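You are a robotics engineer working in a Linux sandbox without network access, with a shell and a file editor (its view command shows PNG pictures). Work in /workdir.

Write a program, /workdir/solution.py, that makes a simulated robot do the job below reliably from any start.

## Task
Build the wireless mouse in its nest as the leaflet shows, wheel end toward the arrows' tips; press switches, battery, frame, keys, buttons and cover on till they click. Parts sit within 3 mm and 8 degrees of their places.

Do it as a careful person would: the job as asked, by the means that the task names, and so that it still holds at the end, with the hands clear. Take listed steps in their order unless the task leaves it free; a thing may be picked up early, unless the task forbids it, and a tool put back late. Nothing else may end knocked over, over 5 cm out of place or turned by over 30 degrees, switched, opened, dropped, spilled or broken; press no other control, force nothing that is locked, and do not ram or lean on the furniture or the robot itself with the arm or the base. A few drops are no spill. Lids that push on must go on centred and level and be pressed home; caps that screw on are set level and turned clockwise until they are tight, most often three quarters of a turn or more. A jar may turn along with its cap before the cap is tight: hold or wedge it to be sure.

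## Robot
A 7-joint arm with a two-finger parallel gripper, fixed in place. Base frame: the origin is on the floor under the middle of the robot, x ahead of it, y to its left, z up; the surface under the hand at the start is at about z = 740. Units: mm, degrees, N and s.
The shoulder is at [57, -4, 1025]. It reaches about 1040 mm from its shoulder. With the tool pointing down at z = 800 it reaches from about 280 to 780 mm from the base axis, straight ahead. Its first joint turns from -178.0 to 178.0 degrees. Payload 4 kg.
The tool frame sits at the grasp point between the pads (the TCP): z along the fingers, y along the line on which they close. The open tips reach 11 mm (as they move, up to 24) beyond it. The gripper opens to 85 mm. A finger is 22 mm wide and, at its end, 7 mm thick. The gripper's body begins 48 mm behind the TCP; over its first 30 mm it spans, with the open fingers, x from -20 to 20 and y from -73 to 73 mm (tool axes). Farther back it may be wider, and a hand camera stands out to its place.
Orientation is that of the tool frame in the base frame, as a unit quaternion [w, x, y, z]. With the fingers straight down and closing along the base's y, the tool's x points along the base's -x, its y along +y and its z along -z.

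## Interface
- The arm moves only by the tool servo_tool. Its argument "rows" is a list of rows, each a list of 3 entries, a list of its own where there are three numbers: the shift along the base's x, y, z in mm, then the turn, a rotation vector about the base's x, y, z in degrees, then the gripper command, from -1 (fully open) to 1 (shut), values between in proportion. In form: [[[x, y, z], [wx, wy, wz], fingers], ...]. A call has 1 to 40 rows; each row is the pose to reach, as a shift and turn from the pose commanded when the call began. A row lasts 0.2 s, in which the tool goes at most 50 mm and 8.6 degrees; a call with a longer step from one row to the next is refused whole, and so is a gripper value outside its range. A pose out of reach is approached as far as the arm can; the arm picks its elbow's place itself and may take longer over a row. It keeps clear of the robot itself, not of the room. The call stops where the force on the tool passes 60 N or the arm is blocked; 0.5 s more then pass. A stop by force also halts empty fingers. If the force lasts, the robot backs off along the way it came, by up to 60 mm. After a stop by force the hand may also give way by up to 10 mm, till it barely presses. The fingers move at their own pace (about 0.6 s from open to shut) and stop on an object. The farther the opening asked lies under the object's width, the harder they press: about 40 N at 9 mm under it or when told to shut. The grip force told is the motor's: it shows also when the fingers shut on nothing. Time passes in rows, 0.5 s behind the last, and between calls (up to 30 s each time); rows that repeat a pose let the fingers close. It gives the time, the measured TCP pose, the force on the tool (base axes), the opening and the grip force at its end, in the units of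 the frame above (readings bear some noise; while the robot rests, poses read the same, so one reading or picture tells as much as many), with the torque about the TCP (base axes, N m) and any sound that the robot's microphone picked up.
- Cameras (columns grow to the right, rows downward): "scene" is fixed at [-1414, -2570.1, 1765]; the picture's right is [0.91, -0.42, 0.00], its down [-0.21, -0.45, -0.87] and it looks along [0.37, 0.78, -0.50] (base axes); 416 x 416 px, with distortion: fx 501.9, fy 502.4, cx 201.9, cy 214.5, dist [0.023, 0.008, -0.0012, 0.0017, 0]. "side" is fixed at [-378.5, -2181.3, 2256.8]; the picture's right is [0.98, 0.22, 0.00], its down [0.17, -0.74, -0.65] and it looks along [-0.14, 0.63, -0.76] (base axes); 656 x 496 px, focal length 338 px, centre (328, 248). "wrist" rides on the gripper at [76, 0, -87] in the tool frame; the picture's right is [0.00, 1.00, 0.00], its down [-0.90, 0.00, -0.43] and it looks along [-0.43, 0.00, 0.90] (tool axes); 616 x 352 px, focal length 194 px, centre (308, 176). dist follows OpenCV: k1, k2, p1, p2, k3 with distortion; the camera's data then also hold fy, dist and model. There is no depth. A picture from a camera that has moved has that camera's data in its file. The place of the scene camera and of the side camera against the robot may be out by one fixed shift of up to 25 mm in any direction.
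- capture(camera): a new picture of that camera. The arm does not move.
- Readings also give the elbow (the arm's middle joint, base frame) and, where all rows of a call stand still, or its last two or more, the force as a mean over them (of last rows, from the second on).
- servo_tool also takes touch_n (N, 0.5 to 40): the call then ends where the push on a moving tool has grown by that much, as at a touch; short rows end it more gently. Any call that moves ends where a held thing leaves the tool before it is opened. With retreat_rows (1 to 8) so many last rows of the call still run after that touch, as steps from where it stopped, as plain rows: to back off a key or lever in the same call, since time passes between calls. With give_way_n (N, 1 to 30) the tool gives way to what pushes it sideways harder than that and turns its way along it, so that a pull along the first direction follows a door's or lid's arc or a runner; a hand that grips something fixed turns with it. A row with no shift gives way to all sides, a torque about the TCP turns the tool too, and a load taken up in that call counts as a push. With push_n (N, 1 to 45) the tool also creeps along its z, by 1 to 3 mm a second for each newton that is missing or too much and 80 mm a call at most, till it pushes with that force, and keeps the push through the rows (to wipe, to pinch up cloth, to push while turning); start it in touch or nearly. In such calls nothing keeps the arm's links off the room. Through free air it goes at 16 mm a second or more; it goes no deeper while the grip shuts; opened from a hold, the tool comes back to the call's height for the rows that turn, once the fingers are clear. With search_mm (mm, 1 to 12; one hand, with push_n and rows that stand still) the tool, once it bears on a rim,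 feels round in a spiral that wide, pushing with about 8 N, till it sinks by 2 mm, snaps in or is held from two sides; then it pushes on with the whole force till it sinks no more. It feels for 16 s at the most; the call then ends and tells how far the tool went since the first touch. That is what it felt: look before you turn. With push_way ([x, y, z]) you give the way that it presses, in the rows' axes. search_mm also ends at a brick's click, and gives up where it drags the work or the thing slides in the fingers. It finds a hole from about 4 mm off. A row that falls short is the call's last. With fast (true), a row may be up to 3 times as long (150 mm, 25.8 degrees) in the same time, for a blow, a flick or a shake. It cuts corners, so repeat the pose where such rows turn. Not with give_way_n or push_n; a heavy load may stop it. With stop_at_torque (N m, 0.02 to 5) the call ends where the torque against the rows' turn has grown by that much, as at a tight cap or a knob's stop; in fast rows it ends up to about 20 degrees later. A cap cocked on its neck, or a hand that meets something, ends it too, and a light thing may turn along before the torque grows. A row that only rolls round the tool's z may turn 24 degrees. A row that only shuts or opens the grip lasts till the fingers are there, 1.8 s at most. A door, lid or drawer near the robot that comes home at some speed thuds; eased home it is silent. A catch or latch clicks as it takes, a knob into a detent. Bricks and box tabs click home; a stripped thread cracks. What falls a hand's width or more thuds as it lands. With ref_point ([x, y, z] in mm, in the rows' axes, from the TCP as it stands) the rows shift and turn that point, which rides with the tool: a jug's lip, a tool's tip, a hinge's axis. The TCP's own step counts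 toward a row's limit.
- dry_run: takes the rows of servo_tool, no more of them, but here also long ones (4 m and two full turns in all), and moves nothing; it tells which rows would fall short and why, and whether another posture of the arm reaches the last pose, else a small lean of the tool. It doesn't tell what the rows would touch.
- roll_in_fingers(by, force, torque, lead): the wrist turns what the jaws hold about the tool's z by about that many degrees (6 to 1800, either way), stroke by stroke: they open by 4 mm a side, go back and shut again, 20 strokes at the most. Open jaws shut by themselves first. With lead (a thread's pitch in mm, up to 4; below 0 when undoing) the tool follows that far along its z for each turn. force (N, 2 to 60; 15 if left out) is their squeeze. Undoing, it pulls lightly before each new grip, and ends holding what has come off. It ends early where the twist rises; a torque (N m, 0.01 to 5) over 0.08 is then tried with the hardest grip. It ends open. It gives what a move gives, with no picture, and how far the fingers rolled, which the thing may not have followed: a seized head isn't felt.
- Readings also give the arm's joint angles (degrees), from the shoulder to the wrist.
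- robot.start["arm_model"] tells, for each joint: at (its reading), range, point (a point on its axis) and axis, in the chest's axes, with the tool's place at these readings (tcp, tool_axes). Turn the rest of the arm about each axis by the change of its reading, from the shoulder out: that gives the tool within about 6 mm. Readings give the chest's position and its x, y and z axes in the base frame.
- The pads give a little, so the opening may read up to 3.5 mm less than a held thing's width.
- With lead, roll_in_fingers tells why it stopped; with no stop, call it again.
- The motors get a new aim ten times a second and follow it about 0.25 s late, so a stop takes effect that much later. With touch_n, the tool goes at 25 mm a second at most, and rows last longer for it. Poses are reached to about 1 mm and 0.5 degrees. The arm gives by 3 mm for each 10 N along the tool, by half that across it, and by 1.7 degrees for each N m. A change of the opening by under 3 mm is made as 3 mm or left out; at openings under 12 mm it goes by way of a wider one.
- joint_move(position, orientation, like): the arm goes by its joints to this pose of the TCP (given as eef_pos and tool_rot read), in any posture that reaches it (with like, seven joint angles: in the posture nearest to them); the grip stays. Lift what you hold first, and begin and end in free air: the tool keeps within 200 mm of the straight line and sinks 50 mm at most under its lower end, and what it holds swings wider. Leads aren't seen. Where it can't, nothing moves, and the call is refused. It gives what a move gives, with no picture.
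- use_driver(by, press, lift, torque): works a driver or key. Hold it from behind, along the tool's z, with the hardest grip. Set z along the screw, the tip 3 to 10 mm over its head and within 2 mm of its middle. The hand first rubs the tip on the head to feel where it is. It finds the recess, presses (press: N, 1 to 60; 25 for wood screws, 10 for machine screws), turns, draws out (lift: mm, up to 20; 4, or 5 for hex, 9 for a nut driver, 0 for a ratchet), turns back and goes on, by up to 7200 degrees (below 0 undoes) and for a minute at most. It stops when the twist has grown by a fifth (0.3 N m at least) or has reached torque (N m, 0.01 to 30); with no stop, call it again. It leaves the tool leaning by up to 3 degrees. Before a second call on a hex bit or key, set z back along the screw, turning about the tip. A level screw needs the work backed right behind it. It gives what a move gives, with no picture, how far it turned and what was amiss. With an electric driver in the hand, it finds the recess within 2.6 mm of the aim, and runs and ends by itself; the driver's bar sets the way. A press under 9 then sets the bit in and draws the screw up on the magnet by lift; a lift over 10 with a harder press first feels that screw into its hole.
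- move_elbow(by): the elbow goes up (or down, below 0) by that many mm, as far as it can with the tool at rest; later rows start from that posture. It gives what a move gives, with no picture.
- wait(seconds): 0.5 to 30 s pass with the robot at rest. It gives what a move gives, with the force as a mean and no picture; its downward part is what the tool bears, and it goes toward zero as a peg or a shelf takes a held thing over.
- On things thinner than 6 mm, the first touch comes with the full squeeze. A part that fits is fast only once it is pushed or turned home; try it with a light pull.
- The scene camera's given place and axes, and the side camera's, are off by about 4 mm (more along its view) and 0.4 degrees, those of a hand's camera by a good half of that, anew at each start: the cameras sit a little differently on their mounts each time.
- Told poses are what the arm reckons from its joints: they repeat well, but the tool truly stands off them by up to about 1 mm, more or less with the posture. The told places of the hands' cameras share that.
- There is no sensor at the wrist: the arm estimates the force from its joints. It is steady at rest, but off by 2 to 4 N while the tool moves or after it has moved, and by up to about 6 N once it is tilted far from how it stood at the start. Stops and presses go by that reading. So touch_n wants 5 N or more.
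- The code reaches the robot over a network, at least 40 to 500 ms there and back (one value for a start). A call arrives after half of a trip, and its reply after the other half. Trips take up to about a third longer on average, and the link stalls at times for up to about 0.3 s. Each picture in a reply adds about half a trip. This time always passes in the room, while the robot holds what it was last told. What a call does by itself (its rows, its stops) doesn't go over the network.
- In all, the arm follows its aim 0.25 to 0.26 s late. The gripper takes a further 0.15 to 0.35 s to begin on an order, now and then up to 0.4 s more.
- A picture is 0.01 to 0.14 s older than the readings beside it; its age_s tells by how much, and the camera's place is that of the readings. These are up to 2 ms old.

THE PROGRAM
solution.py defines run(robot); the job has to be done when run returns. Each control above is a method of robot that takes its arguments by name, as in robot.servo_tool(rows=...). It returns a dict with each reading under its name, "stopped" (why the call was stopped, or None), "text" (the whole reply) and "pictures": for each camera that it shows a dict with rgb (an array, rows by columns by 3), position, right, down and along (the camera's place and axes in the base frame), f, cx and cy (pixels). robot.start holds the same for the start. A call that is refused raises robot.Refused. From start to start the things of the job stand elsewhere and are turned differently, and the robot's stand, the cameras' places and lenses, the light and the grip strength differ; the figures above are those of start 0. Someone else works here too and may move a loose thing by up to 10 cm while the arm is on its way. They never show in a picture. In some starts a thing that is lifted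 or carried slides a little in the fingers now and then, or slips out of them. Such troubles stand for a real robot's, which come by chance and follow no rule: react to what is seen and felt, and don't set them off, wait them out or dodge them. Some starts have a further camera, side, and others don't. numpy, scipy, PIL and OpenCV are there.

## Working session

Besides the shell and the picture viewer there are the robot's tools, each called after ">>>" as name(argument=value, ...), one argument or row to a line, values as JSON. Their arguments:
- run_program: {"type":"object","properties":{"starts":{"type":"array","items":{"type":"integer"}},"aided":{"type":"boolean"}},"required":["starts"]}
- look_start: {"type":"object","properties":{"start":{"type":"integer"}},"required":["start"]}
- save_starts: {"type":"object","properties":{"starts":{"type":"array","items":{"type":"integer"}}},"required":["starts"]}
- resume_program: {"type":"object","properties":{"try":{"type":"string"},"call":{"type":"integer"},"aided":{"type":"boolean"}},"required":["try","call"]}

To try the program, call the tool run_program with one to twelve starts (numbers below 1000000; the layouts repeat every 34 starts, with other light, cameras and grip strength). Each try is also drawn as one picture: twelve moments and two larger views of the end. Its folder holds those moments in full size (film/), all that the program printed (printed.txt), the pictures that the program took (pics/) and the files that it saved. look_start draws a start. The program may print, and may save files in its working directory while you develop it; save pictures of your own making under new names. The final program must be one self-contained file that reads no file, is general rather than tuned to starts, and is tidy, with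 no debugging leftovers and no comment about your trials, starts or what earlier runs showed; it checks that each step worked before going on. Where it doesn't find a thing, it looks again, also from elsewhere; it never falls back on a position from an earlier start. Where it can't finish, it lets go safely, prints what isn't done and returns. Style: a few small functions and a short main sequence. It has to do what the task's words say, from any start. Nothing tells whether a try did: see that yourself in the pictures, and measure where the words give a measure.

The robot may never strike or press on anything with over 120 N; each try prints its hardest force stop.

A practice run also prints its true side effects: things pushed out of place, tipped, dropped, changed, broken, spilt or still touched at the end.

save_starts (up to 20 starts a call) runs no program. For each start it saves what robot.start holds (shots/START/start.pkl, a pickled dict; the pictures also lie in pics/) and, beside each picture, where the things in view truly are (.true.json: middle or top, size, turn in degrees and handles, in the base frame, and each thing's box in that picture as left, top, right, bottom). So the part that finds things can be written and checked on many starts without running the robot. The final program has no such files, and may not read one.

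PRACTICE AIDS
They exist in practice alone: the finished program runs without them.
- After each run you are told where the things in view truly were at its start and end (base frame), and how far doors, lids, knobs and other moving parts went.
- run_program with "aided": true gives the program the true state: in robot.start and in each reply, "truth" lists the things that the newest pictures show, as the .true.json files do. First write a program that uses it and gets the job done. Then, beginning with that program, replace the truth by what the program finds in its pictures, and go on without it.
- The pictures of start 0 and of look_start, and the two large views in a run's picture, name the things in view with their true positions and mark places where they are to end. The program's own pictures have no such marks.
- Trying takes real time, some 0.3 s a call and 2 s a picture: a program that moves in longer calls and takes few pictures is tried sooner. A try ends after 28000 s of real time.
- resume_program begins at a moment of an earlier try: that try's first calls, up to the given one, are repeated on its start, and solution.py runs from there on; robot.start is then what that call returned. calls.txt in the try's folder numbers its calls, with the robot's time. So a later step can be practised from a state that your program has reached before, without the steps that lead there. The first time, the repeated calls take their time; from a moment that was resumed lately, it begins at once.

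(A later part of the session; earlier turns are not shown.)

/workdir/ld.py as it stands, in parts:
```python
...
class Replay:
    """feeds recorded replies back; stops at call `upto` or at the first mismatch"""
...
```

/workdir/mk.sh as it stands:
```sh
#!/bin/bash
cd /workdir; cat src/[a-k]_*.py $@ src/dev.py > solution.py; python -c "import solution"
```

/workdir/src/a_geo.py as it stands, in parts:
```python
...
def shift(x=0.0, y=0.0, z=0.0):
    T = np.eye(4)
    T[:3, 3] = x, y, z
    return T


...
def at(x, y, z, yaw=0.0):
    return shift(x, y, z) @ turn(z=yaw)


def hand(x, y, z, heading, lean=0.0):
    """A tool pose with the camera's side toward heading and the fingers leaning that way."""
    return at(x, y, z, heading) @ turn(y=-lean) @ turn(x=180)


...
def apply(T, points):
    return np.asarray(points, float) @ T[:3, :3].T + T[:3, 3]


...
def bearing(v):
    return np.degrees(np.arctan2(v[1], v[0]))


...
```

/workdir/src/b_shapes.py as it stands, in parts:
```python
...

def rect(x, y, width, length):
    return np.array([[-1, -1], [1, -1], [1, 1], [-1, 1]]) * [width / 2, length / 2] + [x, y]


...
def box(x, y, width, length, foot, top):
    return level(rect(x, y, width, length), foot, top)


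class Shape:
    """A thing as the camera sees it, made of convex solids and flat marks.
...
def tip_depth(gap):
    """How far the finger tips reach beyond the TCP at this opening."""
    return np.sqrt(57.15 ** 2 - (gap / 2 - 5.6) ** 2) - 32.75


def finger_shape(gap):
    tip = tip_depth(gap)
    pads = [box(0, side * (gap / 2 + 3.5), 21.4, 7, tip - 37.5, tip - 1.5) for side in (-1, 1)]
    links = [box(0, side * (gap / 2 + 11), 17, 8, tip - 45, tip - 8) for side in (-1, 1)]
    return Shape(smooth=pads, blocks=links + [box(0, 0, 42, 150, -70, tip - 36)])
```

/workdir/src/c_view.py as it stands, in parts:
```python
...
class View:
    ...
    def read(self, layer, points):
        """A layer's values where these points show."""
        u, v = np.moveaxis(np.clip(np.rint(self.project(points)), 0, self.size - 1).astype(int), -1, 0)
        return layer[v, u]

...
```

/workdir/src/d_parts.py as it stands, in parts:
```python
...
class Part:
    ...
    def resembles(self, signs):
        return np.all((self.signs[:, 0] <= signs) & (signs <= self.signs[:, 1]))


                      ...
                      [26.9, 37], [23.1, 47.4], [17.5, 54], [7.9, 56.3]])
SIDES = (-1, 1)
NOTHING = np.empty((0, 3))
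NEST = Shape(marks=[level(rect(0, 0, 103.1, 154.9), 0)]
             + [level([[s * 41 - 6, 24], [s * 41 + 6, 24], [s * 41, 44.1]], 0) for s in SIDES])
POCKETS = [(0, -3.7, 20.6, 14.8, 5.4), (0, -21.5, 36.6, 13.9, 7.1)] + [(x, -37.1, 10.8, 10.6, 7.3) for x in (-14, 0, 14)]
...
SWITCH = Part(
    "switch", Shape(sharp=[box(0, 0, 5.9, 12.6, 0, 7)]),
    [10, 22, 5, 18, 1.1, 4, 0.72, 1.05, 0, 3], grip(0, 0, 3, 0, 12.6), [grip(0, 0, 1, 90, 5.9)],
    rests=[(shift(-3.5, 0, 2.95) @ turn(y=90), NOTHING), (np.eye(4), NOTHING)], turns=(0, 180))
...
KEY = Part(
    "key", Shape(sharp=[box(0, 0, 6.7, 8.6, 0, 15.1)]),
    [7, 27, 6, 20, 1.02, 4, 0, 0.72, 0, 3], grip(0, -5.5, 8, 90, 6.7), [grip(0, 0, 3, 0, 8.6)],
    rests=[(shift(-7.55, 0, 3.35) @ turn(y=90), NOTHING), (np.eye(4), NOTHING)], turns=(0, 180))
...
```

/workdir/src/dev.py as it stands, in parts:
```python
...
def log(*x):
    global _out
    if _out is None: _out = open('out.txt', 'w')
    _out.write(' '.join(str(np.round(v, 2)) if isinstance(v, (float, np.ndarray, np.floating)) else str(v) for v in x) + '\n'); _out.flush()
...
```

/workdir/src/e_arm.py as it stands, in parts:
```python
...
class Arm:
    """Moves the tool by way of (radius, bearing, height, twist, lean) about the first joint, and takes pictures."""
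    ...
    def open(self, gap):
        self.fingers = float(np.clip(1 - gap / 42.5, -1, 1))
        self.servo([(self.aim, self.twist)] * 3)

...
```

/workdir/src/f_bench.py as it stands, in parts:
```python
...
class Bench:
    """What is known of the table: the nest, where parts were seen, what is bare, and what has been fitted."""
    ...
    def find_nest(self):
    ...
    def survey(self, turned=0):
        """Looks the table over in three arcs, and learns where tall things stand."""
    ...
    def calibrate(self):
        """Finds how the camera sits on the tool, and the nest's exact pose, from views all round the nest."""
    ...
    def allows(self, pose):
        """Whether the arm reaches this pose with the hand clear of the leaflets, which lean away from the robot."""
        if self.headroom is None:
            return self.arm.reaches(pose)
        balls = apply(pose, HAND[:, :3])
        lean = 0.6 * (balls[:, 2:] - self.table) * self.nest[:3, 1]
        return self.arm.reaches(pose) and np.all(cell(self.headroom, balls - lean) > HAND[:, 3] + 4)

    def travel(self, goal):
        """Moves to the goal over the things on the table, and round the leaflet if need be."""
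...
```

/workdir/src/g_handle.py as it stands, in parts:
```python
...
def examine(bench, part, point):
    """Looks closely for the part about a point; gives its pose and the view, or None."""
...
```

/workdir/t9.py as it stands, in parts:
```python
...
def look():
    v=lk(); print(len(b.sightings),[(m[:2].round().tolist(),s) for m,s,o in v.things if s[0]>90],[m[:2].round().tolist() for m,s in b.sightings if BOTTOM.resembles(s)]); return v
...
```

```bash
cd /workdir; cat src/f_bench.py src/g_handle.py src/h_fit.py src/dev.py; cat rl.py ld.py
```

```text
# ---------------------------------------------------------------- the bench

CELL = 4
CELLS = np.stack(np.meshgrid(np.arange(-100, 1200, CELL), np.arange(-1000, 1100, CELL), indexing="ij"), -1)
HAND = np.array([(0, 0, 5, 22), (0, 35, -15, 30), (0, -35, -15, 30), (0, 42, -55, 33), (0, -42, -55, 33), (0, 0, -100, 45),
                 (72, 25, -95, 28), (72, -25, -95, 28), (0, 0, -170, 52), (0, 0, -240, 52), (0, 0, -310, 60)], float)


def cell(layer, points):
    """A map's values at these points."""
    index = np.clip(np.rint((points[..., :2] - CELLS[0, 0]) / CELL).astype(int), 0, np.array(layer.shape) - 1)
    return layer[index[..., 0], index[..., 1]]


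def room(blocked):
    """How far each cell is from a blocked one."""
    return CELL * cv2.distanceTransform((~blocked).astype(np.uint8), cv2.DIST_L2, 5)


def spot_nest(view, z):
    """The nest's rough pose, from its two orange arrows on a light plate; None if it doesn't show."""
    red, green, blue = np.moveaxis(view.rgb, -1, 0)
    _, _, stats, middles = cv2.connectedComponentsWithStats(((red > 1.22 * blue) & (red > 1.12 * green) & (red > 90)).astype(np.uint8))
    arrows = view.ground(middles[1:][stats[1:, 4] >= 3], z)
    inside = level(list(itertools.product(np.linspace(-44, 44, 5), np.linspace(-70, 70, 7))), 0)
    around = level([p for p in itertools.product(range(-60, 61, 20), range(-88, 89, 22)) if abs(p[0]) == 60 or abs(p[1]) == 88], 0)
    best, nest = 0.6, None
    for a, b in itertools.permutations(arrows, 2):
        if abs(np.linalg.norm(b - a) - 82) < 6:
            pose = at(*(a + b) / 2, bearing(b - a)) @ shift(y=-30.7)
            light = view.read(view.thing & (view.rgb.min(2) > 80), apply(pose, inside)).mean()
            merit = light * (1 - view.read(view.thing, apply(pose, around)).mean())
            if merit > best:
                best, nest = merit, pose
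    return nest


class Bench:
    """What is known of the table: the nest, where parts were seen, what is bare, and what has been fitted."""

    def __init__(self, arm):
        self.arm, self.table = arm, 740.0
        self.bare = np.zeros(CELLS.shape[:2], bool)
        self.ever_bare = self.bare.copy()
        self.sightings = []     # (middle, size and colour) of things on the mat
        self.fitted = []        # [part, pose]
        self.nest, self.headroom = None, None

    def look(self):
        """Takes a picture and brings the map and the sightings up to date."""
        view = self.arm.view()
        points = level(CELLS.reshape(-1, 2), self.table).reshape(*self.bare.shape, 3)
        shown = view.read(view.open, points) & (view.slant(points) < 1.25)
        bare = ~view.read(view.thing, points)
        self.bare[shown] = bare[shown]
        self.ever_bare |= shown & bare
        view.things = list(view.blobs(self.table + 6))
        crowded = cv2.dilate((view.thing | ~view.open).astype(np.uint8), np.ones((9, 9))) > 0
        self.sightings = [(middle, signs) for middle, signs in self.sightings if view.read(crowded, middle)
                          and all(np.linalg.norm(middle - new) > 15 or not kinds(other) for new, other, _ in view.things)]
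        self.sightings += [(middle, signs) for middle, signs, _ in view.things if kinds(signs)]
        return view

    def find_nest(self):
        arm = self.arm
        self.nest = spot_nest(arm.view(arm.robot.start["pictures"]["wrist"]), self.table + 10)
        arm.home(0)
        for radius, angle in itertools.product((520, 600), (0, 45, -45, 22, -22)):
            if self.nest is None:
                arm.go(arm.unpolar(radius, angle, self.table + 300))
                self.nest = spot_nest(arm.view(), self.table + 10)
        if self.nest is None:
            raise Trouble("the nest wasn't found")

    def survey(self, turned=0):
        """Looks the table over in three arcs, and learns where tall things stand."""
        arm = self.arm
        radius, angle = arm.polar(self.nest)[:2]
        arcs = ((360, 12, (-51, -17, 17, 51)), (490, 12, (50, 25, 0, -25, -50)),
                (np.clip(radius + 50, 580, 660), 22, (-42, -21, 0, 21, 42)))
        for reach, lean, angles in arcs:
            for side in angles:
                self.travel(arm.unpolar(reach, angle + side + turned, self.table + 210, 0, 0, lean, 0))
                self.look()
        behind = apply(inv(self.nest), level(CELLS.reshape(-1, 2), 0))[:, 1].reshape(self.bare.shape) > -100
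        unseen = ~self.ever_bare & behind
        self.headroom = room(unseen & (room(room(~unseen) > 80) < 115))

    def calibrate(self):
        """Finds how the camera sits on the tool, and the nest's exact pose, from views all round the nest."""
        arm, views = self.arm, []
        for heading, back, height in ((0, 50, 55), (90, 25, 80), (90, 70, 48), (180, 50, 55), (260, 25, 80), (260, 55, 48)):
            self.travel(self.nest @ turn(z=heading) @ hand(-back, 0, height, 0))
            views.append(arm.view())

        def scene(values):
            mount = MOUNT @ shift(*values[6:9]) @ turn(*values[9:])
            return [(view, view.tool @ mount, shape, pose, ()) for view in views
                    for shape, pose in ((NEST, nudged(self.nest, values)), (view.fingers, view.tool))]

        values, score = align(scene, [20, 20, 1, 0.01, 0.01, 20, 5, 5, 8, 1, 1, 1], (12, 9, 7, 5, 3, 2, 1.5, 1.25, 1.25))
        if score < 0.5:
            raise Trouble("the camera couldn't be calibrated on the nest")
        arm.mount, self.nest = MOUNT @ shift(*values[6:9]) @ turn(*values[9:]), nudged(self.nest, values)
        self.table = self.nest[2, 3] - 10
        log("calib", values, score, self.nest[:3, 3])

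    def allows(self, pose):
        """Whether the arm reaches this pose with the hand clear of the leaflets, which lean away from the robot."""
        if self.headroom is None:
            return self.arm.reaches(pose)
        balls = apply(pose, HAND[:, :3])
        lean = 0.6 * (balls[:, 2:] - self.table) * self.nest[:3, 1]
        return self.arm.reaches(pose) and np.all(cell(self.headroom, balls - lean) > HAND[:, 3] + 4)

    def travel(self, goal):
        """Moves to the goal over the things on the table, and round the leaflet if need be."""
        arm = self.arm
        below = tip_depth(arm.gap) + (12 if arm.part else 0)
        height = max(self.table + 48 + below, min(arm.aim[2, 3], goal[2, 3]))
        start, end = (raised(pose, max(0, height - pose[2, 3])) for pose in (arm.aim, goal))
        for back in (0, 40, 80, 140, 220):
            drawn = [shift(*-back * self.nest[:3, 1]) @ pose for pose in (start, end)]
            drawn = [new if arm.reaches(new) else old for new, old in zip(drawn, (start, end))]
            poses = [start, *drawn, end, goal] if back else [start, end, goal]
            if all(self.allows(pose) for pose, _ in arm.path(poses, 25)[:-1] if apart(pose, start) > 5 < apart(pose, end)):
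                return arm.go(*poses)
        raise Trouble("there is no clear way")

    def bodies(self):
        return [(part.shape, pose) for part, pose in self.fitted]


def kinds(signs):
    return [part for part in PARTS if part.resembles(signs)]


# ---------------------------------------------------------------- finding and taking parts

def overlook(bench, point):
    """A close view from above a point of the table."""
    outward = bearing(point - bench.arm.shoulder)
    for back, lean, twist in itertools.product((10, 45, 90, 140), (0, 12, 25, 38), (0, 30, -30, 60, -60)):
        tool = hand(0, 0, 0, outward + twist, lean)
        eye = at(*point[:2], bench.table + 160, outward + twist) @ shift(x=-back)
        tool = shift(*(eye - tool @ MOUNT)[:3, 3]) @ tool
        tool = raised(tool, max(0, bench.table + 62 - tool[2, 3]))
        if bench.allows(tool):
            bench.travel(tool)
            return bench.look()
    raise Trouble("it can't be looked at")


def examine(bench, part, point):
    """Looks closely for the part about a point; gives its pose and the view, or None."""
    view = overlook(bench, point)
    for middle, signs, outline in sorted(view.things, key=lambda thing: np.linalg.norm(thing[0] - point)):
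        if part.resembles(signs) and np.linalg.norm(middle - point) < 40:
            fits = {kind: recognise(kind, view, middle, outline, bench.table) for kind in kinds(signs)}
            pose, score = fits[part]
            log("  examine", part.name, signs, {k.name: round(f[1], 2) for k, f in fits.items()}, pose[:3, 3], bearing(pose[:, 1]) - 90, truth(part, pose))
            if score > 0.4 and score == max(score for _, score in fits.values()):
                return pose, view
    return None


def locate(bench, part, near):
    """Finds a loose part of this kind, the one nearest to a point first; looks the table over again if need be."""
    for turned in (6, -6, None):
        tried = []
        while True:
            points = [middle for middle, signs in bench.sightings if part.resembles(signs)
                      and all(np.linalg.norm(middle - old) > 20 for old in tried)]
            if not points:
                break
            tried.append(min(points, key=lambda point: np.linalg.norm(point - near)))
            found = examine(bench, part, tried[-1])
            if found:
                return found
        if turned is not None:
            bench.survey(turned)
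    raise Trouble("it is nowhere to be seen")


def tool_for(pose, hold):
    """The tool's pose for this hold on a part."""
    tips, width = hold
    return pose @ tips @ shift(z=-tip_depth(width))


IN_HAND = [2, 0.3, 0.1, 0.3, 0.3, 2]


def look_at_held(bench):
    """A view, with the held part's pose in the fingers brought up to date."""
    arm, view = bench.arm, bench.look()
    pose, score = fit(arm.part.shape, view.tool @ arm.held, [view], IN_HAND, axes=view.tool, reaches=(3, 2, 1.5, 1.25))
    new = inv(view.tool) @ pose
    log("  held", (new - arm.held)[:3, 3], rotvec(new @ inv(arm.held)), score, arm.gap, "z", pose[2, 3], truth(arm.part, pose))
    if score < 0.3:
        raise Trouble("it doesn't sit in the fingers as it should")
    arm.held = new
    return view


def take(bench, part, pose, above, hold):
    """Looks at the part once more from just over it, then grips and lifts it."""
    arm, width = bench.arm, hold[1]
    arm.open(width + 12)
    bench.travel(raised(tool_for(pose, hold), 26))
    view = bench.look()
    seen, score = fit(part.shape, pose, [view], ON_TABLE, reaches=(3, 2, 1.5, 1.25))
    both, score2 = fit(part.shape, pose, [above, view], [3, 3, 0.5, 0.01, 0.01, 8], reaches=(2, 1.5, 1.25))
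    log("  hover", (seen - pose)[:3, 3], rotvec(seen @ inv(pose))[2], score, "both", (both - pose)[:3, 3], rotvec(both @ inv(pose))[2], score2)
    if score < 0.3 or apart(seen, pose) > 3:
        raise Trouble("it has been moved")
    goal = tool_for(both, hold)
    if arm.feel(goal, 8, pace=3):
        if arm.tool[2, 3] - goal[2, 3] > 1:
            raise Trouble("the fingers met something")
    arm.open(0)
    miss = (inv(arm.tool) @ goal)[:3, 3]
    log("  grip", arm.gap, width, miss, arm.reading["grasp_force"], arm.reading["wrist_force"])
    if not width - 4 < arm.gap < width + 2.5:
        raise Trouble("the fingers missed it")
    arm.part, arm.held = part, shift(miss[0], 0, miss[2]) @ inv(goal) @ both
    arm.go(raised(goal, 22), pace=8)
    look_at_held(bench)


def let_go(arm, gap):
    arm.part = arm.held = None
    arm.open(gap)


# ---------------------------------------------------------------- fitting parts

class Step:
    """A part's place on its base. entry: how high over its place it first meets its guides."""

    def __init__(self, part, base, place, entry, hold=None, press=None, play=4.0):
        self.part, self.base, self.place, self.entry = part, base, shift(*place), entry
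        self.hold, self.press, self.play = hold or part.hold, press, play


STEPS = [
    Step(BOTTOM, None, (0, 0, 0), 10, play=10),
    Step(LENS, BOTTOM, (0, -3.7, 2.4), 3),
    Step(BOARD, BOTTOM, (0, 15.4, 7.8), 10.5),
]


def base_pose(bench, step, view=None):
    """The pose of what the part is fitted to; with a view it is measured anew."""
    if step.base is None:
        return bench.nest
    entry = next(entry for entry in bench.fitted if entry[0] is step.base)
    if view:
        arm = bench.arm
        others = bench.bodies() + ([(arm.part.shape, view.tool @ arm.held)] if arm.part else [])
        pose, score = fit(step.base.shape, entry[1], [view], [1, 1, 0.01, 0.01, 0.01, 1], others, reaches=(2.5, 2, 1.5, 1.25))
        log("  base", step.base.name, (inv(entry[1]) @ pose)[:3, 3], rotvec(inv(entry[1]) @ pose)[2], score, "in nest", (inv(bench.nest) @ pose)[:3, 3], rotvec(inv(bench.nest) @ pose)[2])
        entry[1] = pose
    return entry[1]


def insert(bench, step):
    arm = bench.arm
    bench.travel(raised(base_pose(bench, step) @ step.place @ inv(arm.held), step.entry + 14))
    view = look_at_held(bench)
    seat = base_pose(bench, step, view) @ step.place
    goal = seat @ inv(arm.held)
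    arm.land(raised(goal, step.entry + 1.5))
    arm.feel(raised(goal, -4), 6)
    log("  DEPTH", (inv(seat) @ arm.tool @ arm.held)[:3, 3])
    bench.look()
    let_go(arm, step.hold[1] + step.play)
    arm.go(raised(arm.aim, 24), pace=6)
    arm.open(50)
    view = bench.look()
    pose, score = fit(step.part.shape, seat, [view], ON_TABLE, bench.bodies(), reaches=(3, 2, 1.5, 1.25))
    log("  SEAT", (inv(seat) @ pose)[:3, 3], rotvec(inv(seat) @ pose)[2], score, truth(step.part, pose))
    bench.fitted.append([step.part, pose])


def install(bench, step):
    part, arm = step.part, bench.arm
    log("==", part.name, "call", REC.n)
    pose, view = locate(bench, part, bench.nest[:3, 3])
    options = [pose @ turn(z=angle) for angle in part.turns]
    options = [p for p in options if bench.allows(tool_for(p, step.hold))]
    pose = min(options, key=lambda p: abs(arm.polar(tool_for(p, step.hold))[3]))
    take(bench, part, pose, view, step.hold)
    insert(bench, step)


def run(robot):
    bench = Bench(Arm(robot))
    bench.find_nest()
    bench.survey()
    bench.calibrate()
    for step in STEPS:
        install(bench, step)


# ---- development wrapper
import pickle as _pk, builtins as _b, traceback as _tb
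_out = None
def log(*x):
    global _out
    if _out is None: _out = open('out.txt', 'w')
    _out.write(' '.join(str(np.round(v, 2)) if isinstance(v, (float, np.ndarray, np.floating)) else str(v) for v in x) + '\n'); _out.flush()
np.set_printoptions(suppress=True, precision=2, linewidth=200)
class Rec:
    def __init__(s, r):
        s._r = r; s.start = r.start; s.Refused = r.Refused; s.n = 0; s.f = open('rec.pkl', 'wb'); s.truth = r.start.get('truth')
        _pk.dump(('start', {}, r.start), s.f)
    def __getattr__(s, name):
        def call(**kw):
            out = getattr(s._r, name)(**kw); s.n += 1
            if out.get('truth') is not None: s.truth = out['truth']
            _pk.dump((name, kw, out), s.f); s.f.flush()
            return out
        return call
_run = run
def run(robot):
    global REC
    REC = Rec(robot)
    try: _run(REC)
    except Exception: log(_tb.format_exc()); print(_tb.format_exc()[-600:])
_NM={'bottom':'mouse bottom','lens':'sensor lens','board':'mouse board','switch':'micro switch','wheel':'scroll wheel','weight':'brass weight','battery':'battery pack','frame':'mouse frame','key':'speed key','left button':'left mouse button','right button':'right mouse button','cover':'palm cover'}
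def truth(part, pose):
    c = apply(pose, (part.shape.corners.min(0) + part.shape.corners.max(0)) / 2)
    T = [t for t in (REC.truth or []) if t['name'] == _NM[part.name]]
    if not T: return 'T-'
    t = min(T, key=lambda t: np.linalg.norm(c - t['centre']))
    return 'T%s y%.0f t%s z%s' % (np.round(c - t['centre'], 1), wrap(bearing(pose[:, 1]) - 90 - t['yaw']), t['tilt'], t['foot_top_z'])
def extra(r):
    known = ('stopped', 'text', 'clock', 'eef_pos', 'tool_rot', 'wrist_force', 'moment', 'finger_gap', 'grasp_force', 'joint angles', 'elbow', "joints allow a turn about the tool's z of", 'chest position', 'chest axes', 'truth', 'pictures')
    return {k: v for k, v in r.items() if k not in known}, [l for l in r['text'].split('\n') if l.split(':')[0] not in r]
import pickle,glob,numpy as np,cv2
np.set_printoptions(suppress=True,precision=2,linewidth=190)
def load(d):
    out=[]
    with open(f'runs/{d}/rec.pkl','rb') as f:
        while True:
            try: out.append(pickle.load(f))
            except EOFError: return out
def pics(d):
    out=[]; last=None
    for i,(n,kw,r) in enumerate(load(d)):
        if 'eef_pos' in r: last=r
        if n=='capture':
            p=dict(r['pictures']['wrist']); p['truth']=r.get('truth'); p['last']=last; p['call']=i; out.append(p)
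    return out
def grid(ims,nc):
    h=max(i.shape[0] for i in ims); w=max(i.shape[1] for i in ims)
    ims=[cv2.copyMakeBorder(np.ascontiguousarray(i),0,h-i.shape[0],0,w-i.shape[1],cv2.BORDER_CONSTANT) for i in ims]
    while len(ims)%nc: ims.append(np.zeros_like(ims[0]))
    return np.vstack([np.hstack(ims[i:i+nc]) for i in range(0,len(ims),nc)])
from rl import *
import sys
for _f in sorted(glob.glob('/workdir/src/[a-k]_*.py')): exec(compile(open(_f).read(),_f,'exec'))
def told(p):
    T=shift(*p['position']); U,_,V=np.linalg.svd(np.stack([p['right'],p['down'],p['along']],1)); T[:3,:3]=U@V; return T
def reading_pose(r):
    w, x, y, z = r['tool_rot']
    T = shift(*r['eef_pos']); T[:3, :3] = Rotation.from_quat([x, y, z, w]).as_matrix(); return T
def views(P,mount=None):
    off=np.median([(told(p)@inv(MOUNT))[:3,3]-p['last']['eef_pos'] for p in P],0)
    return [View(p,shift(*-off)@told(p)@inv(MOUNT),MOUNT if mount is None else mount,p['last']['finger_gap']) for p in P]
def show(view,bodies,c,span,n=400,gamma=.8,gain=1.1,occl=()):
    eye=view.camera[:3,3]; c=np.array(c,float); a=c-eye; D=np.linalg.norm(a); a/=D
    r=view.camera[:3,0]; r=r-a*(r@a); r/=np.linalg.norm(r); d=np.cross(a,r)
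    g=(np.arange(n)-n/2+.5)*span/n
    uv=view.project(c+g[None,:,None]*r+g[:,None,None]*d).astype(np.float32)
    im=np.ascontiguousarray((np.clip(gain*(np.clip(cv2.remap(view.rgb,uv,None,cv2.INTER_LANCZOS4),0,255)/255.)**gamma,0,1)*255).astype(np.uint8)[...,::-1])
    for k,(s,T) in enumerate(bodies):
        try: pts=view.match(s,T,[b for j,b in enumerate(bodies) if j!=k]+list(occl),1)[0]
        except Trouble: continue
        X=apply(T,pts)-eye
        for u,v in np.c_[X@r,X@d]/(X@a)[:,None]*D*n/span+n/2:
            if 0<=u<n-1 and 0<=v<n-1: im[int(v):int(v)+2,int(u):int(u)+1]=[(255,0,255),(0,255,255),(255,255,0),(0,0,255)][k%4]
    return im
class Done(BaseException): pass
class Replay:
    """feeds recorded replies back; stops at call `upto` or at the first mismatch"""
    Refused=type('Refused',(Exception,),{})
    def __init__(s,d,upto=10**9): s.L=load(d); s.start=s.L[0][2]; s.n=0; s.upto=upto; s.truth=s.start.get('truth')
    def __getattr__(s,name):
        def call(**kw):
            if s.n+1>=len(s.L) or s.n>=s.upto or s.L[s.n+1][0]!=name: raise Done(f'{s.n} {name}')
            s.n+=1; out=s.L[s.n][2]
            if out.get('truth') is not None: s.truth=out['truth']
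            return out
        return call
_d=open('/workdir/src/dev.py').read(); exec(_d[_d.index('_NM='):])
def log(*x): print(*(np.round(v,2) if isinstance(v,(float,np.ndarray,np.floating)) else v for v in x))
```

```bash
cd /workdir; cat runs/011_start5/out.txt; ls runs/011_start5; cat shots/5/pics/*wrist*.true.json 2>/dev/null | head -c 3000; ls shots/5 shots/5/pics
```

```text
calib [-0.11  2.57  2.02 -0.    0.    0.02  1.02  0.92 -0.51  0.23  0.2   0.34] 0.84 [533.72  29.61 752.02]
== bottom call 42
Traceback (most recent call last):
  File "solution.py", line 850, in run
    try: _run(REC)
         ~~~~^^^^^
  File "solution.py", line 824, in run
    install(bench, step)
    ~~~~~~~^^^^^^^^^^^^^
  File "solution.py", line 810, in install
    pose, view = locate(bench, part, bench.nest[:3, 3])
                 ~~~~~~^^^^^^^^^^^^^^^^^^^^^^^^^^^^^^^^
  File "solution.py", line 703, in locate
    raise Trouble("it is nowhere to be seen")
<run_path>.Trouble: it is nowhere to be seen

calls.txt
film
film.png
out.txt
pics
printed.txt
rec.pkl
solution.py
{"time_s": 0.0, "things": [{"name": "mouse bottom", "centre": [400.0, -112.0, 749.0], "size": [58.0, 114.0, 18.0], "yaw": 117.0, "tilt": 0, "foot_top_z": [740.0, 758.0], "box": [368, 45, 419, 125]}, {"name": "mouse board", "centre": [467.0, 130.0, 757.0], "size": [42.0, 54.0, 9.0], "yaw": -83.0, "tilt": 0, "foot_top_z": [752.0, 761.0], "box": [515, 114, 553, 149]}, {"name": "scroll wheel", "centre": [603.0, 294.0, 758.0], "size": [26.0, 26.0, 18.0], "yaw": -25.0, "tilt": 90, "foot_top_z": [743.0, 773.0], "box": [574, 196, 597, 209]}, {"name": "brass weight", "centre": [530.0, 111.0, 747.0], "size": [10.0, 10.0, 14.0], "yaw": -101.0, "tilt": 0, "foot_top_z": [740.0, 754.0], "box": [497, 162, 509, 170]}, {"name": "brass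 weight", "centre": [614.0, -159.0, 747.0], "size": [10.0, 10.0, 14.0], "yaw": 99.0, "tilt": 0, "foot_top_z": [740.0, 754.0], "box": [349, 201, 355, 209]}, {"name": "brass weight", "centre": [538.0, -251.0, 747.0], "size": [10.0, 10.0, 14.0], "yaw": -130.0, "tilt": 0, "foot_top_z": [740.0, 754.0], "box": [303, 167, 309, 174]}, {"name": "micro switch", "centre": [404.0, 232.0, 743.0], "size": [6.0, 13.0, 7.0], "yaw": -62.0, "tilt": 90, "foot_top_z": [740.0, 746.0], "box": [604, 86, 616, 95]}, {"name": "micro switch", "centre": [505.0, -81.0, 743.0], "size": [6.0, 13.0, 7.0], "yaw": 71.0, "tilt": 90, "foot_top_z": [740.0, 746.0], "box": [396, 148, 405, 157]}, {"name": "battery pack", "centre": [524.0, -303.0, 746.0], "size": [36.0, 13.0, 13.0], "yaw": 108.0, "tilt": 0, "foot_top_z": [740.0, 753.0], "box": [267, 157, 288, 171]}, {"name": "mouse frame", "centre": [628.0, -74.0, 748.0], "size": [58.0, 114.0, 16.0], "yaw": -91.0, "tilt": 0, "foot_top_z": [740.0, 755.0], "box": [378, 184, 411, 218]}, {"name": "speed key", "centre": [393.0, 9.0, 743.0], "size": [7.0, 9.0, 16.0], "yaw": -106.0, "tilt": 90, "foot_top_z": [740.0, 747.0], "box": [466, 80, 480, 87]}, {"name": "speed key", "centre": [528.0, -176.0, 743.0], "size": [7.0, 9.0, 16.0], "yaw": -104.0, "tilt": 90, "foot_top_z": [740.0, 747.0], "box": [342, 161, 351, 169]}, {"name": "left mouse button", "centre": [434.0, -349.0, 748.0], "size": [23.0, 56.0, 16.0], "yaw": 81.0, "tilt": 0, "foot_top_z": [740.0, 756.0], "box": [238, 93, 254, 131]}, {"name": "right mouse button", "centre": [634.0, -264.0, 748.0], "size": [23.0, 56.0, 16.0], "yaw": -146.0, "tilt": 0, "foot_top_z": [740.0, 756.0], "box": [288, 201, 315, 222]}, {"name": "palm cover", "centre": [294.0, -221.0, 748.0], "size": [58.0, 53.0, 17.0], "yaw": -48.0, "tilt":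 0, "foot_top_z": [740.0, 757.0], "box": [306, 0, 357, 33]}, {"name": "trackball board", "centre": [544.0, -385.0, 757.0], "size": [64.0, 22.0, 11.0], "yaw": -90.0, "tilt": 0, "foot_top_z": [752.0, 763.0], "box": [214, 169, 251, 181]}]}shots/5:
pics
start.pkl

shots/5/pics:
000_scene.json
000_scene.png
000_scene.true.json
000_side.json
000_side.png
000_side.true.json
000_wrist.json
000_wrist.png
000_wrist.true.json
```

View /workdir/start0/pics/000_wrist.png

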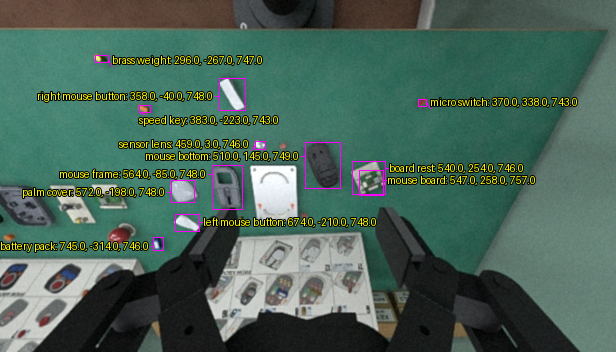

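```bash
cd /workdir; python - <<'E'
import re
def sub(f,a,b):
    s=open(f).read(); assert a in s,(f,a); open(f,'w').write(s.replace(a,b))
sub('src/b_shapes.py','''    tip = tip_depth(gap)
    pads = [box(0, side * (gap / 2 + 3.5), 21.4, 7, tip - 37.5, tip - 1.5) for side in (-1, 1)]
    links = [box(0, side * (gap / 2 + 11), 17, 8, tip - 45, tip - 8) for side in (-1, 1)]
    return Shape(smooth=pads, blocks=links + [box(0, 0, 42, 150, -70, tip - 36)])
''','''    """The gripper in the tool frame; its marks are the pads' edges that stand out against the table."""
    tip, half = tip_depth(gap), gap / 2
    pads = [box(0, s * (half + 3.5), 21.4, 7, tip - 37.5, tip) for s in SIDES]
    links = [box(0, s * (half + 11), 17, 8, tip - 45, tip - 8) for s in SIDES]
    edges = np.array([[(-10.7, half, tip - 35), (-10.7, half, tip)], [(-10.7, half, tip), (10.7, half, tip)],
                      [(10.7, half + 7, tip - 8), (10.7, half + 7, tip - 2)]])
    return Shape(blocks=pads + links + [box(0, 0, 42, 150, -70, tip - 36)], marks=[*edges, *edges * [1, -1, 1]])
''')
sub('src/b_shapes.py','''def rect(x, y''','''SIDES = (-1, 1)


def rect(x, y''')
sub('src/d_parts.py','SIDES = (-1, 1)\n','')
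sub('src/g_handle.py','''    for back, lean, twist in itertools.product((10, 45, 90, 140), (0, 12, 25, 38), (0, 30, -30, 60, -60)):
        tool = hand(0, 0, 0, outward + twist, lean)
        eye = at(*point[:2], bench.table + 160, outward + twist) @ shift(x=-back)
''','''    for lean, twist in itertools.product((0, 12, 25, 38, 50), (0, 30, -30, 60, -60)):
        tool = hand(0, 0, 0, outward + twist, lean)
        eye = at(*point[:2], bench.table + 160, outward + twist) @ shift(x=-160 * np.tan(np.radians(lean - 8)))
''')
sub('src/f_bench.py','[20, 20, 1, 0.01','[20, 20, 0.3, 0.01')
sub('src/f_bench.py','self.arm, self.table = arm, 740.0','self.arm, self.table = arm, 740.2')
E
cat > c1.py <<'E'
from ld import *
R=Replay('011_start5',42)
b=Bench(Arm(R))
try:
    b.find_nest(); b.survey(); b.calibrate()
except Done as e: print('done',e)
E
python c1.py
```

```text
calib [-0.    2.74  0.36 -0.    0.    0.    1.    0.41  0.83  0.27  0.2   0.35] 0.85 [533.72  29.6  750.56]
```

```bash
cd /workdir; ./mk.sh
```

```text
(no output)
```

>>> run_program(
  starts=[5],
  aided=true,
)

```text
start 5: the program ran to its end; ended at 215 s after 133 calls; force stops 0; side effects: none; picture: runs/012_start5/film.png
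truly, at the start (base frame, mm): mouse bottom middle [400.0, -112.0, 749.0], turned 117.0 degrees; mouse board middle [467.0, 130.0, 757.0], turned -83.0 degrees; scroll wheel middle [603.0, 294.0, 758.0], turned -25.0 degrees; brass weight middle [530.0, 111.0, 747.0], turned -101.0 degrees; brass weight middle [614.0, -159.0, 747.0], turned 99.0 degrees; brass weight middle [538.0, -251.0, 747.0], turned -130.0 degrees; micro switch middle [404.0, 232.0, 743.0], turned -62.0 degrees; micro switch middle [505.0, -81.0, 743.0], turned 71.0 degrees; battery pack middle [524.0, -303.0, 746.0], turned 108.0 degrees; mouse frame middle [628.0, -74.0, 748.0], turned -91.0 degrees; speed key middle [393.0, 9.0, 743.0], turned -106.0 degrees; speed key middle [528.0, -176.0, 743.0], turned -104.0 degrees; left mouse button middle [434.0, -349.0, 748.0], turned 81.0 degrees; right mouse button middle [634.0, -264.0, 748.0], turned -146.0 degrees; palm cover middle [294.0, -221.0, 748.0], turned -48.0 degrees; trackball board middle [544.0, -385.0, 757.0], turned -90.0 degrees
truly, at the end (base frame, mm): mouse bottom middle [534.0, 30.0, 759.0], turned -90.0 degrees; sensor lens middle [531.0, 30.0, 759.0], turned -89.0 degrees; mouse board middle [550.0, 30.0, 763.0], turned -90.0 degrees; brass weight middle [530.0, 111.0, 747.0], turned -101.0 degrees; mouse frame middle [628.0, -74.0, 748.0], turned -91.0 degrees; speed key middle [393.0, 9.0, 743.0], turned -106.0 degrees; left mouse button middle [434.0, -349.0, 748.0], turned 81.0 degrees; right mouse button middle [634.0, -264.0, 748.0], turned -146.0 degrees; board rest middle [459.0, 129.0, 746.0], turned -83.0 degrees; mouse leaflet middle [819.0, -5.0, 873.0], turned -95.0 degrees; board rest middle [544.0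, -385.0, 746.0], turned -90.0 degrees; red ball middle [649.0, -385.0, 765.0], turned -90.0 degrees
```

```bash
cd /workdir; cat $(ls -d runs/* | tail -1)/out.txt
```

```text
calib [ 0.03  2.78  0.35 -0.    0.    0.12  0.76  0.24  0.87  0.21  0.3   0.29] 0.79 [533.75  29.65 750.55]
== bottom call 42
  examine bottom [107.55  53.79   0.79   0.97   0.44] {'bottom': np.float64(0.67)} [ 399.4  -111.78  740.55] -242.07 T[-0.3  0.4  0.5] y1 t0 z[740.0, 758.0]
  hover [-0.25 -0.28  0.  ] -0.84 0.72 both [ 0.01 -0.23 -0.29] -0.73 0.72
    servo {'touch_n': 8} [-0.26  0.42 -0.14 -0.22 -0.05 -0.02] None [-1.0, 0.5, -0.6] 70.1 ({'mean force': [-0.99, 0.37, -0.49]}, [])
  grip 57.9 57.6 [ 0.14 -0.4   0.06] 25.9 [-1.2, 0.7, -0.3]
  held [ 0.01  0.02 -0.01] [-0.09 -0.06 -0.01] 0.69 57.9 z 762.03 T[-0.5 -0.5  1. ] y0 t0 z[761.0, 779.0]
  held [ 0.1   0.01 -0.02] [0.04 0.13 0.06] 0.7 57.9 z 774.86 T[ 0.5 -0.4  0.9] y-0 t1 z[774.0, 792.0]
    servo {'touch_n': 6} [ 0.77  0.23  4.43 -0.17  0.04 -0.23] stopped in row 14: the force on the tool changed by as much as was asked; the commanded pose now lies on the row's line, as far along as the tool got [1.0, 1.4, 0.8] 57.9 ({'stopped in row 14': "the force on the tool changed by as much as was asked; the commanded pose now lies on the row's line, as far along as the tool got"}, [])
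  DEPTH [-0.15  0.75  0.43]
  SEAT [-0.35  0.69  0.  ] -0.36 0.71 T[0.1 0.  0.5] y-0 t0 z[750.0, 768.0]
== lens call 62
  examine lens [20.   13.94  0.73  0.93  1.39] {'lens': np.float64(0.84)} [405.61 307.51 740.55] 80.0 T[ 0.6 -0.5  0.8] y0 t0 z[740.0, 753.0]
  hover [-0.06 -0.18  0.  ] 0.21 0.75 both [-0.01 -0.01  0.2 ] 0.1 0.8
    servo {'touch_n': 8} [ 0.   -0.6  -0.02  0.01  0.16 -0.24] None [-1.0, 0.0, 0.4] 19.5 ({'mean force': [-1.12, 0.01, 0.41]}, [])
  grip 8.0 7.4 [ 0.44 -0.38  0.48] 26.4 [-0.6, 0.3, 1.3]
  held [-0.28  0.14  0.  ] [ 0.   -0.01  1.27] 0.68 8.0 z 761.9 T[ 0.1 -0.1  0.2] y-1 t5 z[761.0, 775.0]
  held [-0.    0.07  0.  ] [-0.01 -0.02  1.16] 0.69 8.0 z 769.59 T[-0.1 -0.4 -0.2] y-3 t5 z[769.0, 783.0]
  base bottom [ 0.46 -0.42 -0.  ] -0.17 0.66 in nest [0.11 0.27 0.  ] -0.53
    servo {'touch_n': 6} [0.58 0.35 3.8  0.02 0.33 0.1 ] stopped in row 10: the force on the tool changed by as much as was asked; the commanded pose now lies on the row's line, as far along as the tool got [-1.9, -0.2, -1.0] 8.0 ({'stopped in row 10': "the force on the tool changed by as much as was asked; the commanded pose now lies on the row's line, as far along as the tool got"}, [])
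  DEPTH [-0.36  0.4  -0.2 ]
  SEAT [-0.02 -0.02  0.  ] 2.33 0.76 T[-0.7 -0.4  0.2] y1 t0 z[752.0, 765.0]
== board call 85
  examine board [69.96 61.37  0.83  0.87  1.42] {'board': np.float64(0.8)} [466.91 130.25 752.55] -82.95 T[-0.2  0.2  0.7] y0 t0 z[752.0, 761.0]
  hover [-0.32 -0.13  0.  ] -0.04 0.71 both [-0.16 -0.03 -0.1 ] -0.03 0.72
    servo {'touch_n': 8} [-0.02 -0.08 -0.13 -0.01  0.16  0.11] None [-0.9, -0.3, -0.4] 25.9 ({'mean force': [-0.85, -0.44, -0.47]}, [])
  grip 14.1 13.8 [-0.18 -0.04 -0.13] 25.5 [-0.8, -0.3, -0.3]
  held [ 0.34 -0.02  0.01] [ 0.11  0.13 -0.  ] 0.69 14.1 z 774.7 T[ 0.  -0.5  0.9] y0 t0 z[774.0, 784.0]
  held [ 0.26 -0.01 -0.03] [-0.07 -0.01  0.62] 0.71 14.1 z 783.02 T[-0.1 -0.3  1.2] y-0 t0 z[782.0, 792.0]
  base bottom [-0.17  0.05  0.  ] 0.02 0.63 in nest [-0.06  0.31  0.  ] -0.51
    servo {'touch_n': 6} [ 0.05 -0.11  3.98  0.04 -0.04 -0.21] stopped in row 19: the force on the tool changed by as much as was asked; the commanded pose now lies on the row's line, as far along as the tool got [-0.5, 0.8, -1.6] 14.1 ({'mean force': [-2.2, 0.47, 5.77], 'stopped in row 19': "the force on the tool changed by as much as was asked; the commanded pose now lies on the row's line, as far along as the tool got"}, [])
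  DEPTH [ 0.11  0.01 -0.03]
  SEAT [-0.23 -0.28  0.  ] 0.43 0.78 T[-0.9 -0.2  0.5] y-0 t0 z[758.0, 767.0]
```

View /workdir/runs/012_start5/film.png

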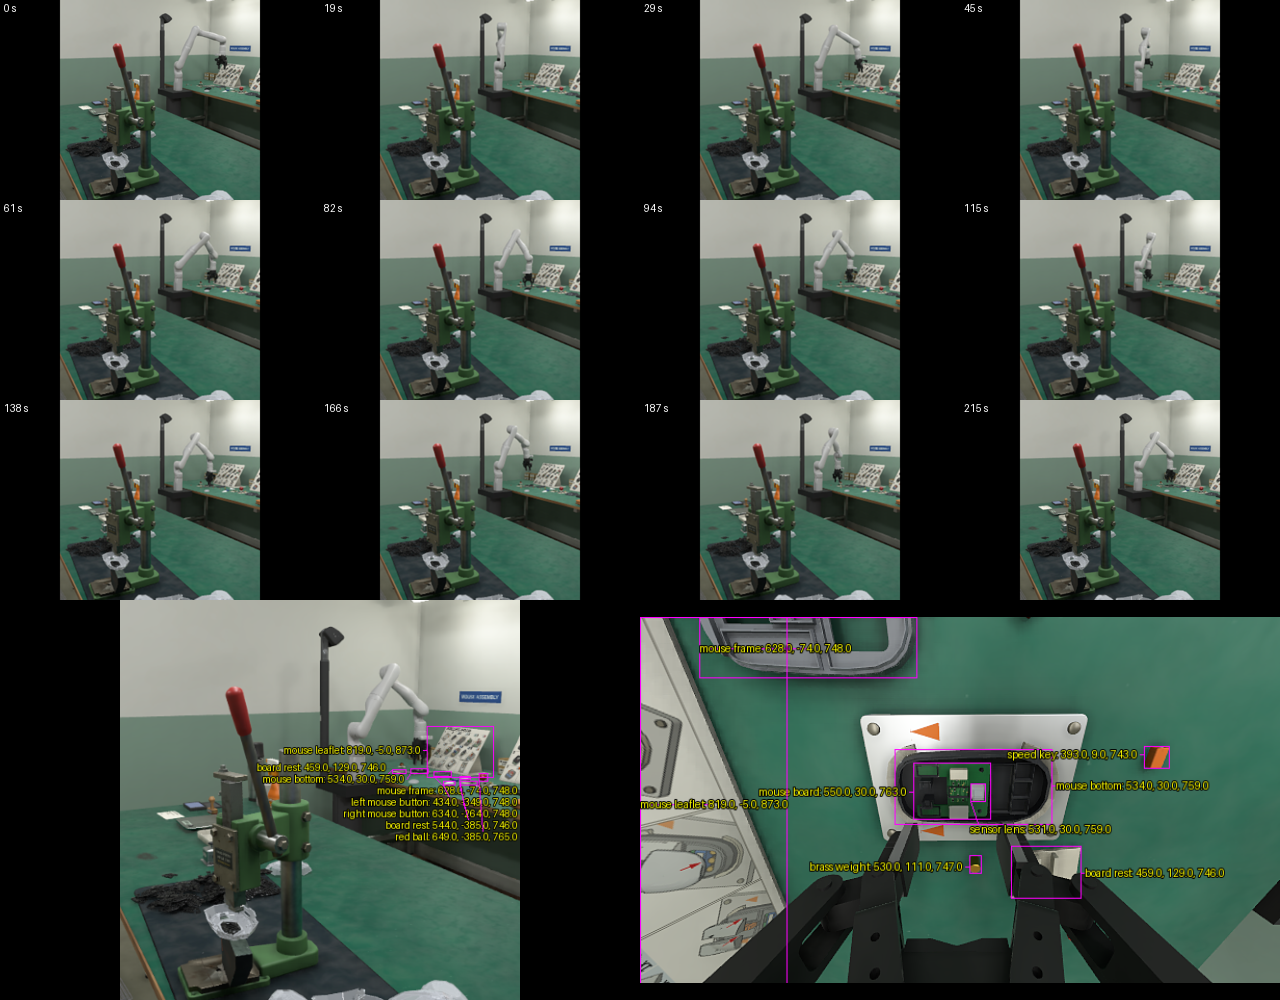

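```bash
cd /workdir; cat runs/012_start5/printed.txt; tail -30 runs/012_start5/calls.txt | cut -c1-200; ls runs/012_start5/film
```

```text
104 170.9 s servo_tool
105 171.0 s capture
106 173.1 s servo_tool
107 173.2 s capture
108 175.8 s servo_tool
109 175.9 s capture
110 178.4 s servo_tool
111 178.6 s capture
112 181.1 s servo_tool
113 181.2 s capture
114 183.7 s servo_tool
115 183.8 s capture
116 187.4 s servo_tool
117 187.5 s capture
118 189.3 s servo_tool
119 193.5 s servo_tool
120 193.7 s capture
121 196.7 s servo_tool
122 198.3 s servo_tool
123 199.9 s servo_tool
124 200.0 s capture
125 202.3 s servo_tool
126 202.4 s capture
127 204.3 s servo_tool
128 208.7 s servo_tool
129 208.8 s capture
130 210.7 s servo_tool
131 212.7 s servo_tool
132 214.3 s servo_tool
133 214.5 s capture
00_0s.png
01_19s.png
02_29s.png
03_45s.png
04_61s.png
05_82s.png
06_94s.png
07_115s.png
08_138s.png
09_166s.png
10_187s.png
11_215s.png
```

```bash
cd /workdir
cat > src/x_top.py <<'E'

def run(robot):
    bench = Bench(Arm(robot)); arm = bench.arm
    bench.find_nest(); bench.survey(); bench.calibrate()
    out = []
    for middle, signs in list(bench.sightings):
        for part in (SWITCH, KEY):
            if part.resembles(signs):
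                try:
                    found = examine(bench, part, middle)
                    if not found: continue
                    pose, view = found
                    n0 = REC.n
                    c = apply(pose, [0, 0, part.shape.corners[:, 2].max() / 2])
                    h = bearing(pose[:3, 2])
                    for k in (0, 180):
                        tool = hand(*c[:2], bench.table + 50, h + k)
                        if bench.allows(tool):
                            arm.open(25); bench.travel(tool); bench.look()
                            out.append((part.name, pose, n0, REC.n, k, arm.mount))
                except Trouble as e: log('trouble', e)
    _pk.dump(out, open('tops.pkl', 'wb'))
E
./mk.sh src/x_top.py
```

```text
(no output)
```

>>> run_program(
  starts=[7,12,15],
  aided=true,
)

```text
start 7: the program ran to its end; ended at 135 s after 73 calls; force stops 0; side effects: none; picture: runs/013_start7/film.png
truly, at the start (base frame, mm): mouse bottom middle [473.0, 444.0, 749.0], turned -47.0 degrees; mouse board middle [417.0, 559.0, 757.0], turned -15.0 degrees; brass weight middle [581.0, 289.0, 747.0], turned 149.0 degrees; brass weight middle [640.0, 352.0, 747.0], turned -87.0 degrees; micro switch middle [374.0, 357.0, 743.0], turned -27.0 degrees; battery pack middle [538.0, 199.0, 746.0], turned 13.0 degrees; mouse frame middle [626.0, 151.0, 748.0], turned 128.0 degrees; left mouse button middle [719.0, 88.0, 748.0], turned 124.0 degrees; right mouse button middle [741.0, 321.0, 748.0], turned -136.0 degrees; palm cover middle [463.0, 179.0, 748.0], turned -141.0 degrees
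truly, at the end (base frame, mm): mouse bottom middle [473.0, 444.0, 749.0], turned -47.0 degrees; sensor lens middle [452.0, 686.0, 746.0], turned -20.0 degrees; mouse board middle [417.0, 559.0, 757.0], turned -15.0 degrees; scroll wheel middle [301.0, 540.0, 758.0], turned 36.0 degrees; brass weight middle [581.0, 289.0, 747.0], turned 149.0 degrees; micro switch middle [336.0, 682.0, 743.0], turned 42.0 degrees; mouse frame middle [626.0, 151.0, 748.0], turned 128.0 degrees; left mouse button middle [719.0, 88.0, 748.0], turned 124.0 degrees; wheel stand middle [302.0, 540.0, 750.0], turned -54.0 degrees; board rest middle [415.0, 551.0, 746.0], turned -15.0 degrees; stock pack middle [532.0, 941.0, 765.0], turned -46.0 degrees; stock pack middle [533.0, 944.0, 815.0], turned -44.0 degrees; mouse leaflet middle [730.0, 563.0, 873.0], turned -49.0 degrees; stock pack middle [446.0, 1030.0, 815.0], turned -45.0 degrees; stock pack middle [445.0, 1029.0, 765.0], turned -43.0 degrees

start 12: the program ran to its end; ended at 185 s after 90 calls; force stops 0; side effects: none; picture: runs/013_start12/film.png
truly, at the start (base frame, mm): mouse bottom middle [415.0, 323.0, 749.0], turned -40.0 degrees; mouse board middle [515.0, 566.0, 757.0], turned -78.0 degrees; brass weight middle [484.0, 212.0, 747.0], turned -13.0 degrees; brass weight middle [470.0, 80.0, 747.0], turned -43.0 degrees; battery pack middle [581.0, 204.0, 746.0], turned -124.0 degrees; mouse frame middle [634.0, 297.0, 748.0], turned 146.0 degrees; speed key middle [660.0, 225.0, 743.0], turned 136.0 degrees; left mouse button middle [743.0, 135.0, 748.0], turned -78.0 degrees; right mouse button middle [650.0, 112.0, 748.0], turned 102.0 degrees; palm cover middle [723.0, 376.0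, 748.0], turned -164.0 degrees; trackball board middle [869.0, 113.0, 757.0], turned -45.0 degrees; board rest middle [869.0, 113.0, 746.0], turned -45.0 degrees
truly, at the end (base frame, mm): mouse bottom middle [382.0, 235.0, 749.0], turned -40.0 degrees; micro switch middle [245.0, 622.0, 743.0], turned 46.0 degrees; micro switch middle [376.0, 538.0, 743.0], turned 119.0 degrees; micro switch middle [340.0, 565.0, 743.0], turned -24.0 degrees; mouse frame middle [634.0, 297.0, 748.0], turned 146.0 degrees; left mouse button middle [743.0, 135.0, 748.0], turned -78.0 degrees; right mouse button middle [650.0, 112.0, 748.0], turned 102.0 degrees; wheel stand middle [421.0, 662.0, 750.0], turned -28.0 degrees; board rest middle [507.0, 564.0, 746.0], turned -78.0 degrees

start 15: the program ran to its end; ended at 167 s after 90 calls; force stops 0; side effects: none; picture: runs/013_start15/film.png
truly, at the start (base frame, mm): mouse bottom middle [500.0, 136.0, 749.0], turned -90.0 degrees; sensor lens middle [381.0, 320.0, 746.0], turned 10.0 degrees; mouse board middle [576.0, 261.0, 757.0], turned -55.0 degrees; brass weight middle [479.0, -74.0, 747.0], turned -63.0 degrees; brass weight middle [541.0, -325.0, 747.0], turned 140.0 degrees; brass weight middle [438.0, -240.0, 747.0], turned 102.0 degrees; micro switch middle [416.0, 191.0, 743.0], turned 75.0 degrees; battery pack middle [412.0, -173.0, 746.0], turned -66.0 degrees; mouse frame middle [353.0, 79.0, 748.0], turned -72.0 degrees; speed key middle [462.0, -173.0, 743.0], turned -141.0 degrees; speed key middle [698.0, -248.0, 743.0], turned -46.0 degrees; left mouse button middle [442.0, -342.0, 748.0], turned 84.0 degrees; right mouse button middle [305.0, -149.0, 748.0], turned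 102.0 degrees; palm cover middle [570.0, -120.0, 748.0], turned -162.0 degrees; board rest middle [570.0, 257.0, 746.0], turned -55.0 degrees; wheel stand middle [667.0, 349.0, 750.0], turned -70.0 degrees
truly, at the end (base frame, mm): mouse bottom middle [500.0, 136.0, 749.0], turned -90.0 degrees; mouse board middle [576.0, 261.0, 757.0], turned -55.0 degrees; brass weight middle [479.0, -74.0, 747.0], turned -63.0 degrees; micro switch middle [656.0, 168.0, 743.0], turned 54.0 degrees; battery pack middle [412.0, -173.0, 746.0], turned -66.0 degrees; mouse frame middle [353.0, 79.0, 748.0], turned -72.0 degrees; left mouse button middle [442.0, -342.0, 748.0], turned 84.0 degrees; board rest middle [570.0, 257.0, 746.0], turned -55.0 degrees; mouse leaflet middle [787.0, 68.0, 873.0], turned -93.0 degrees
```

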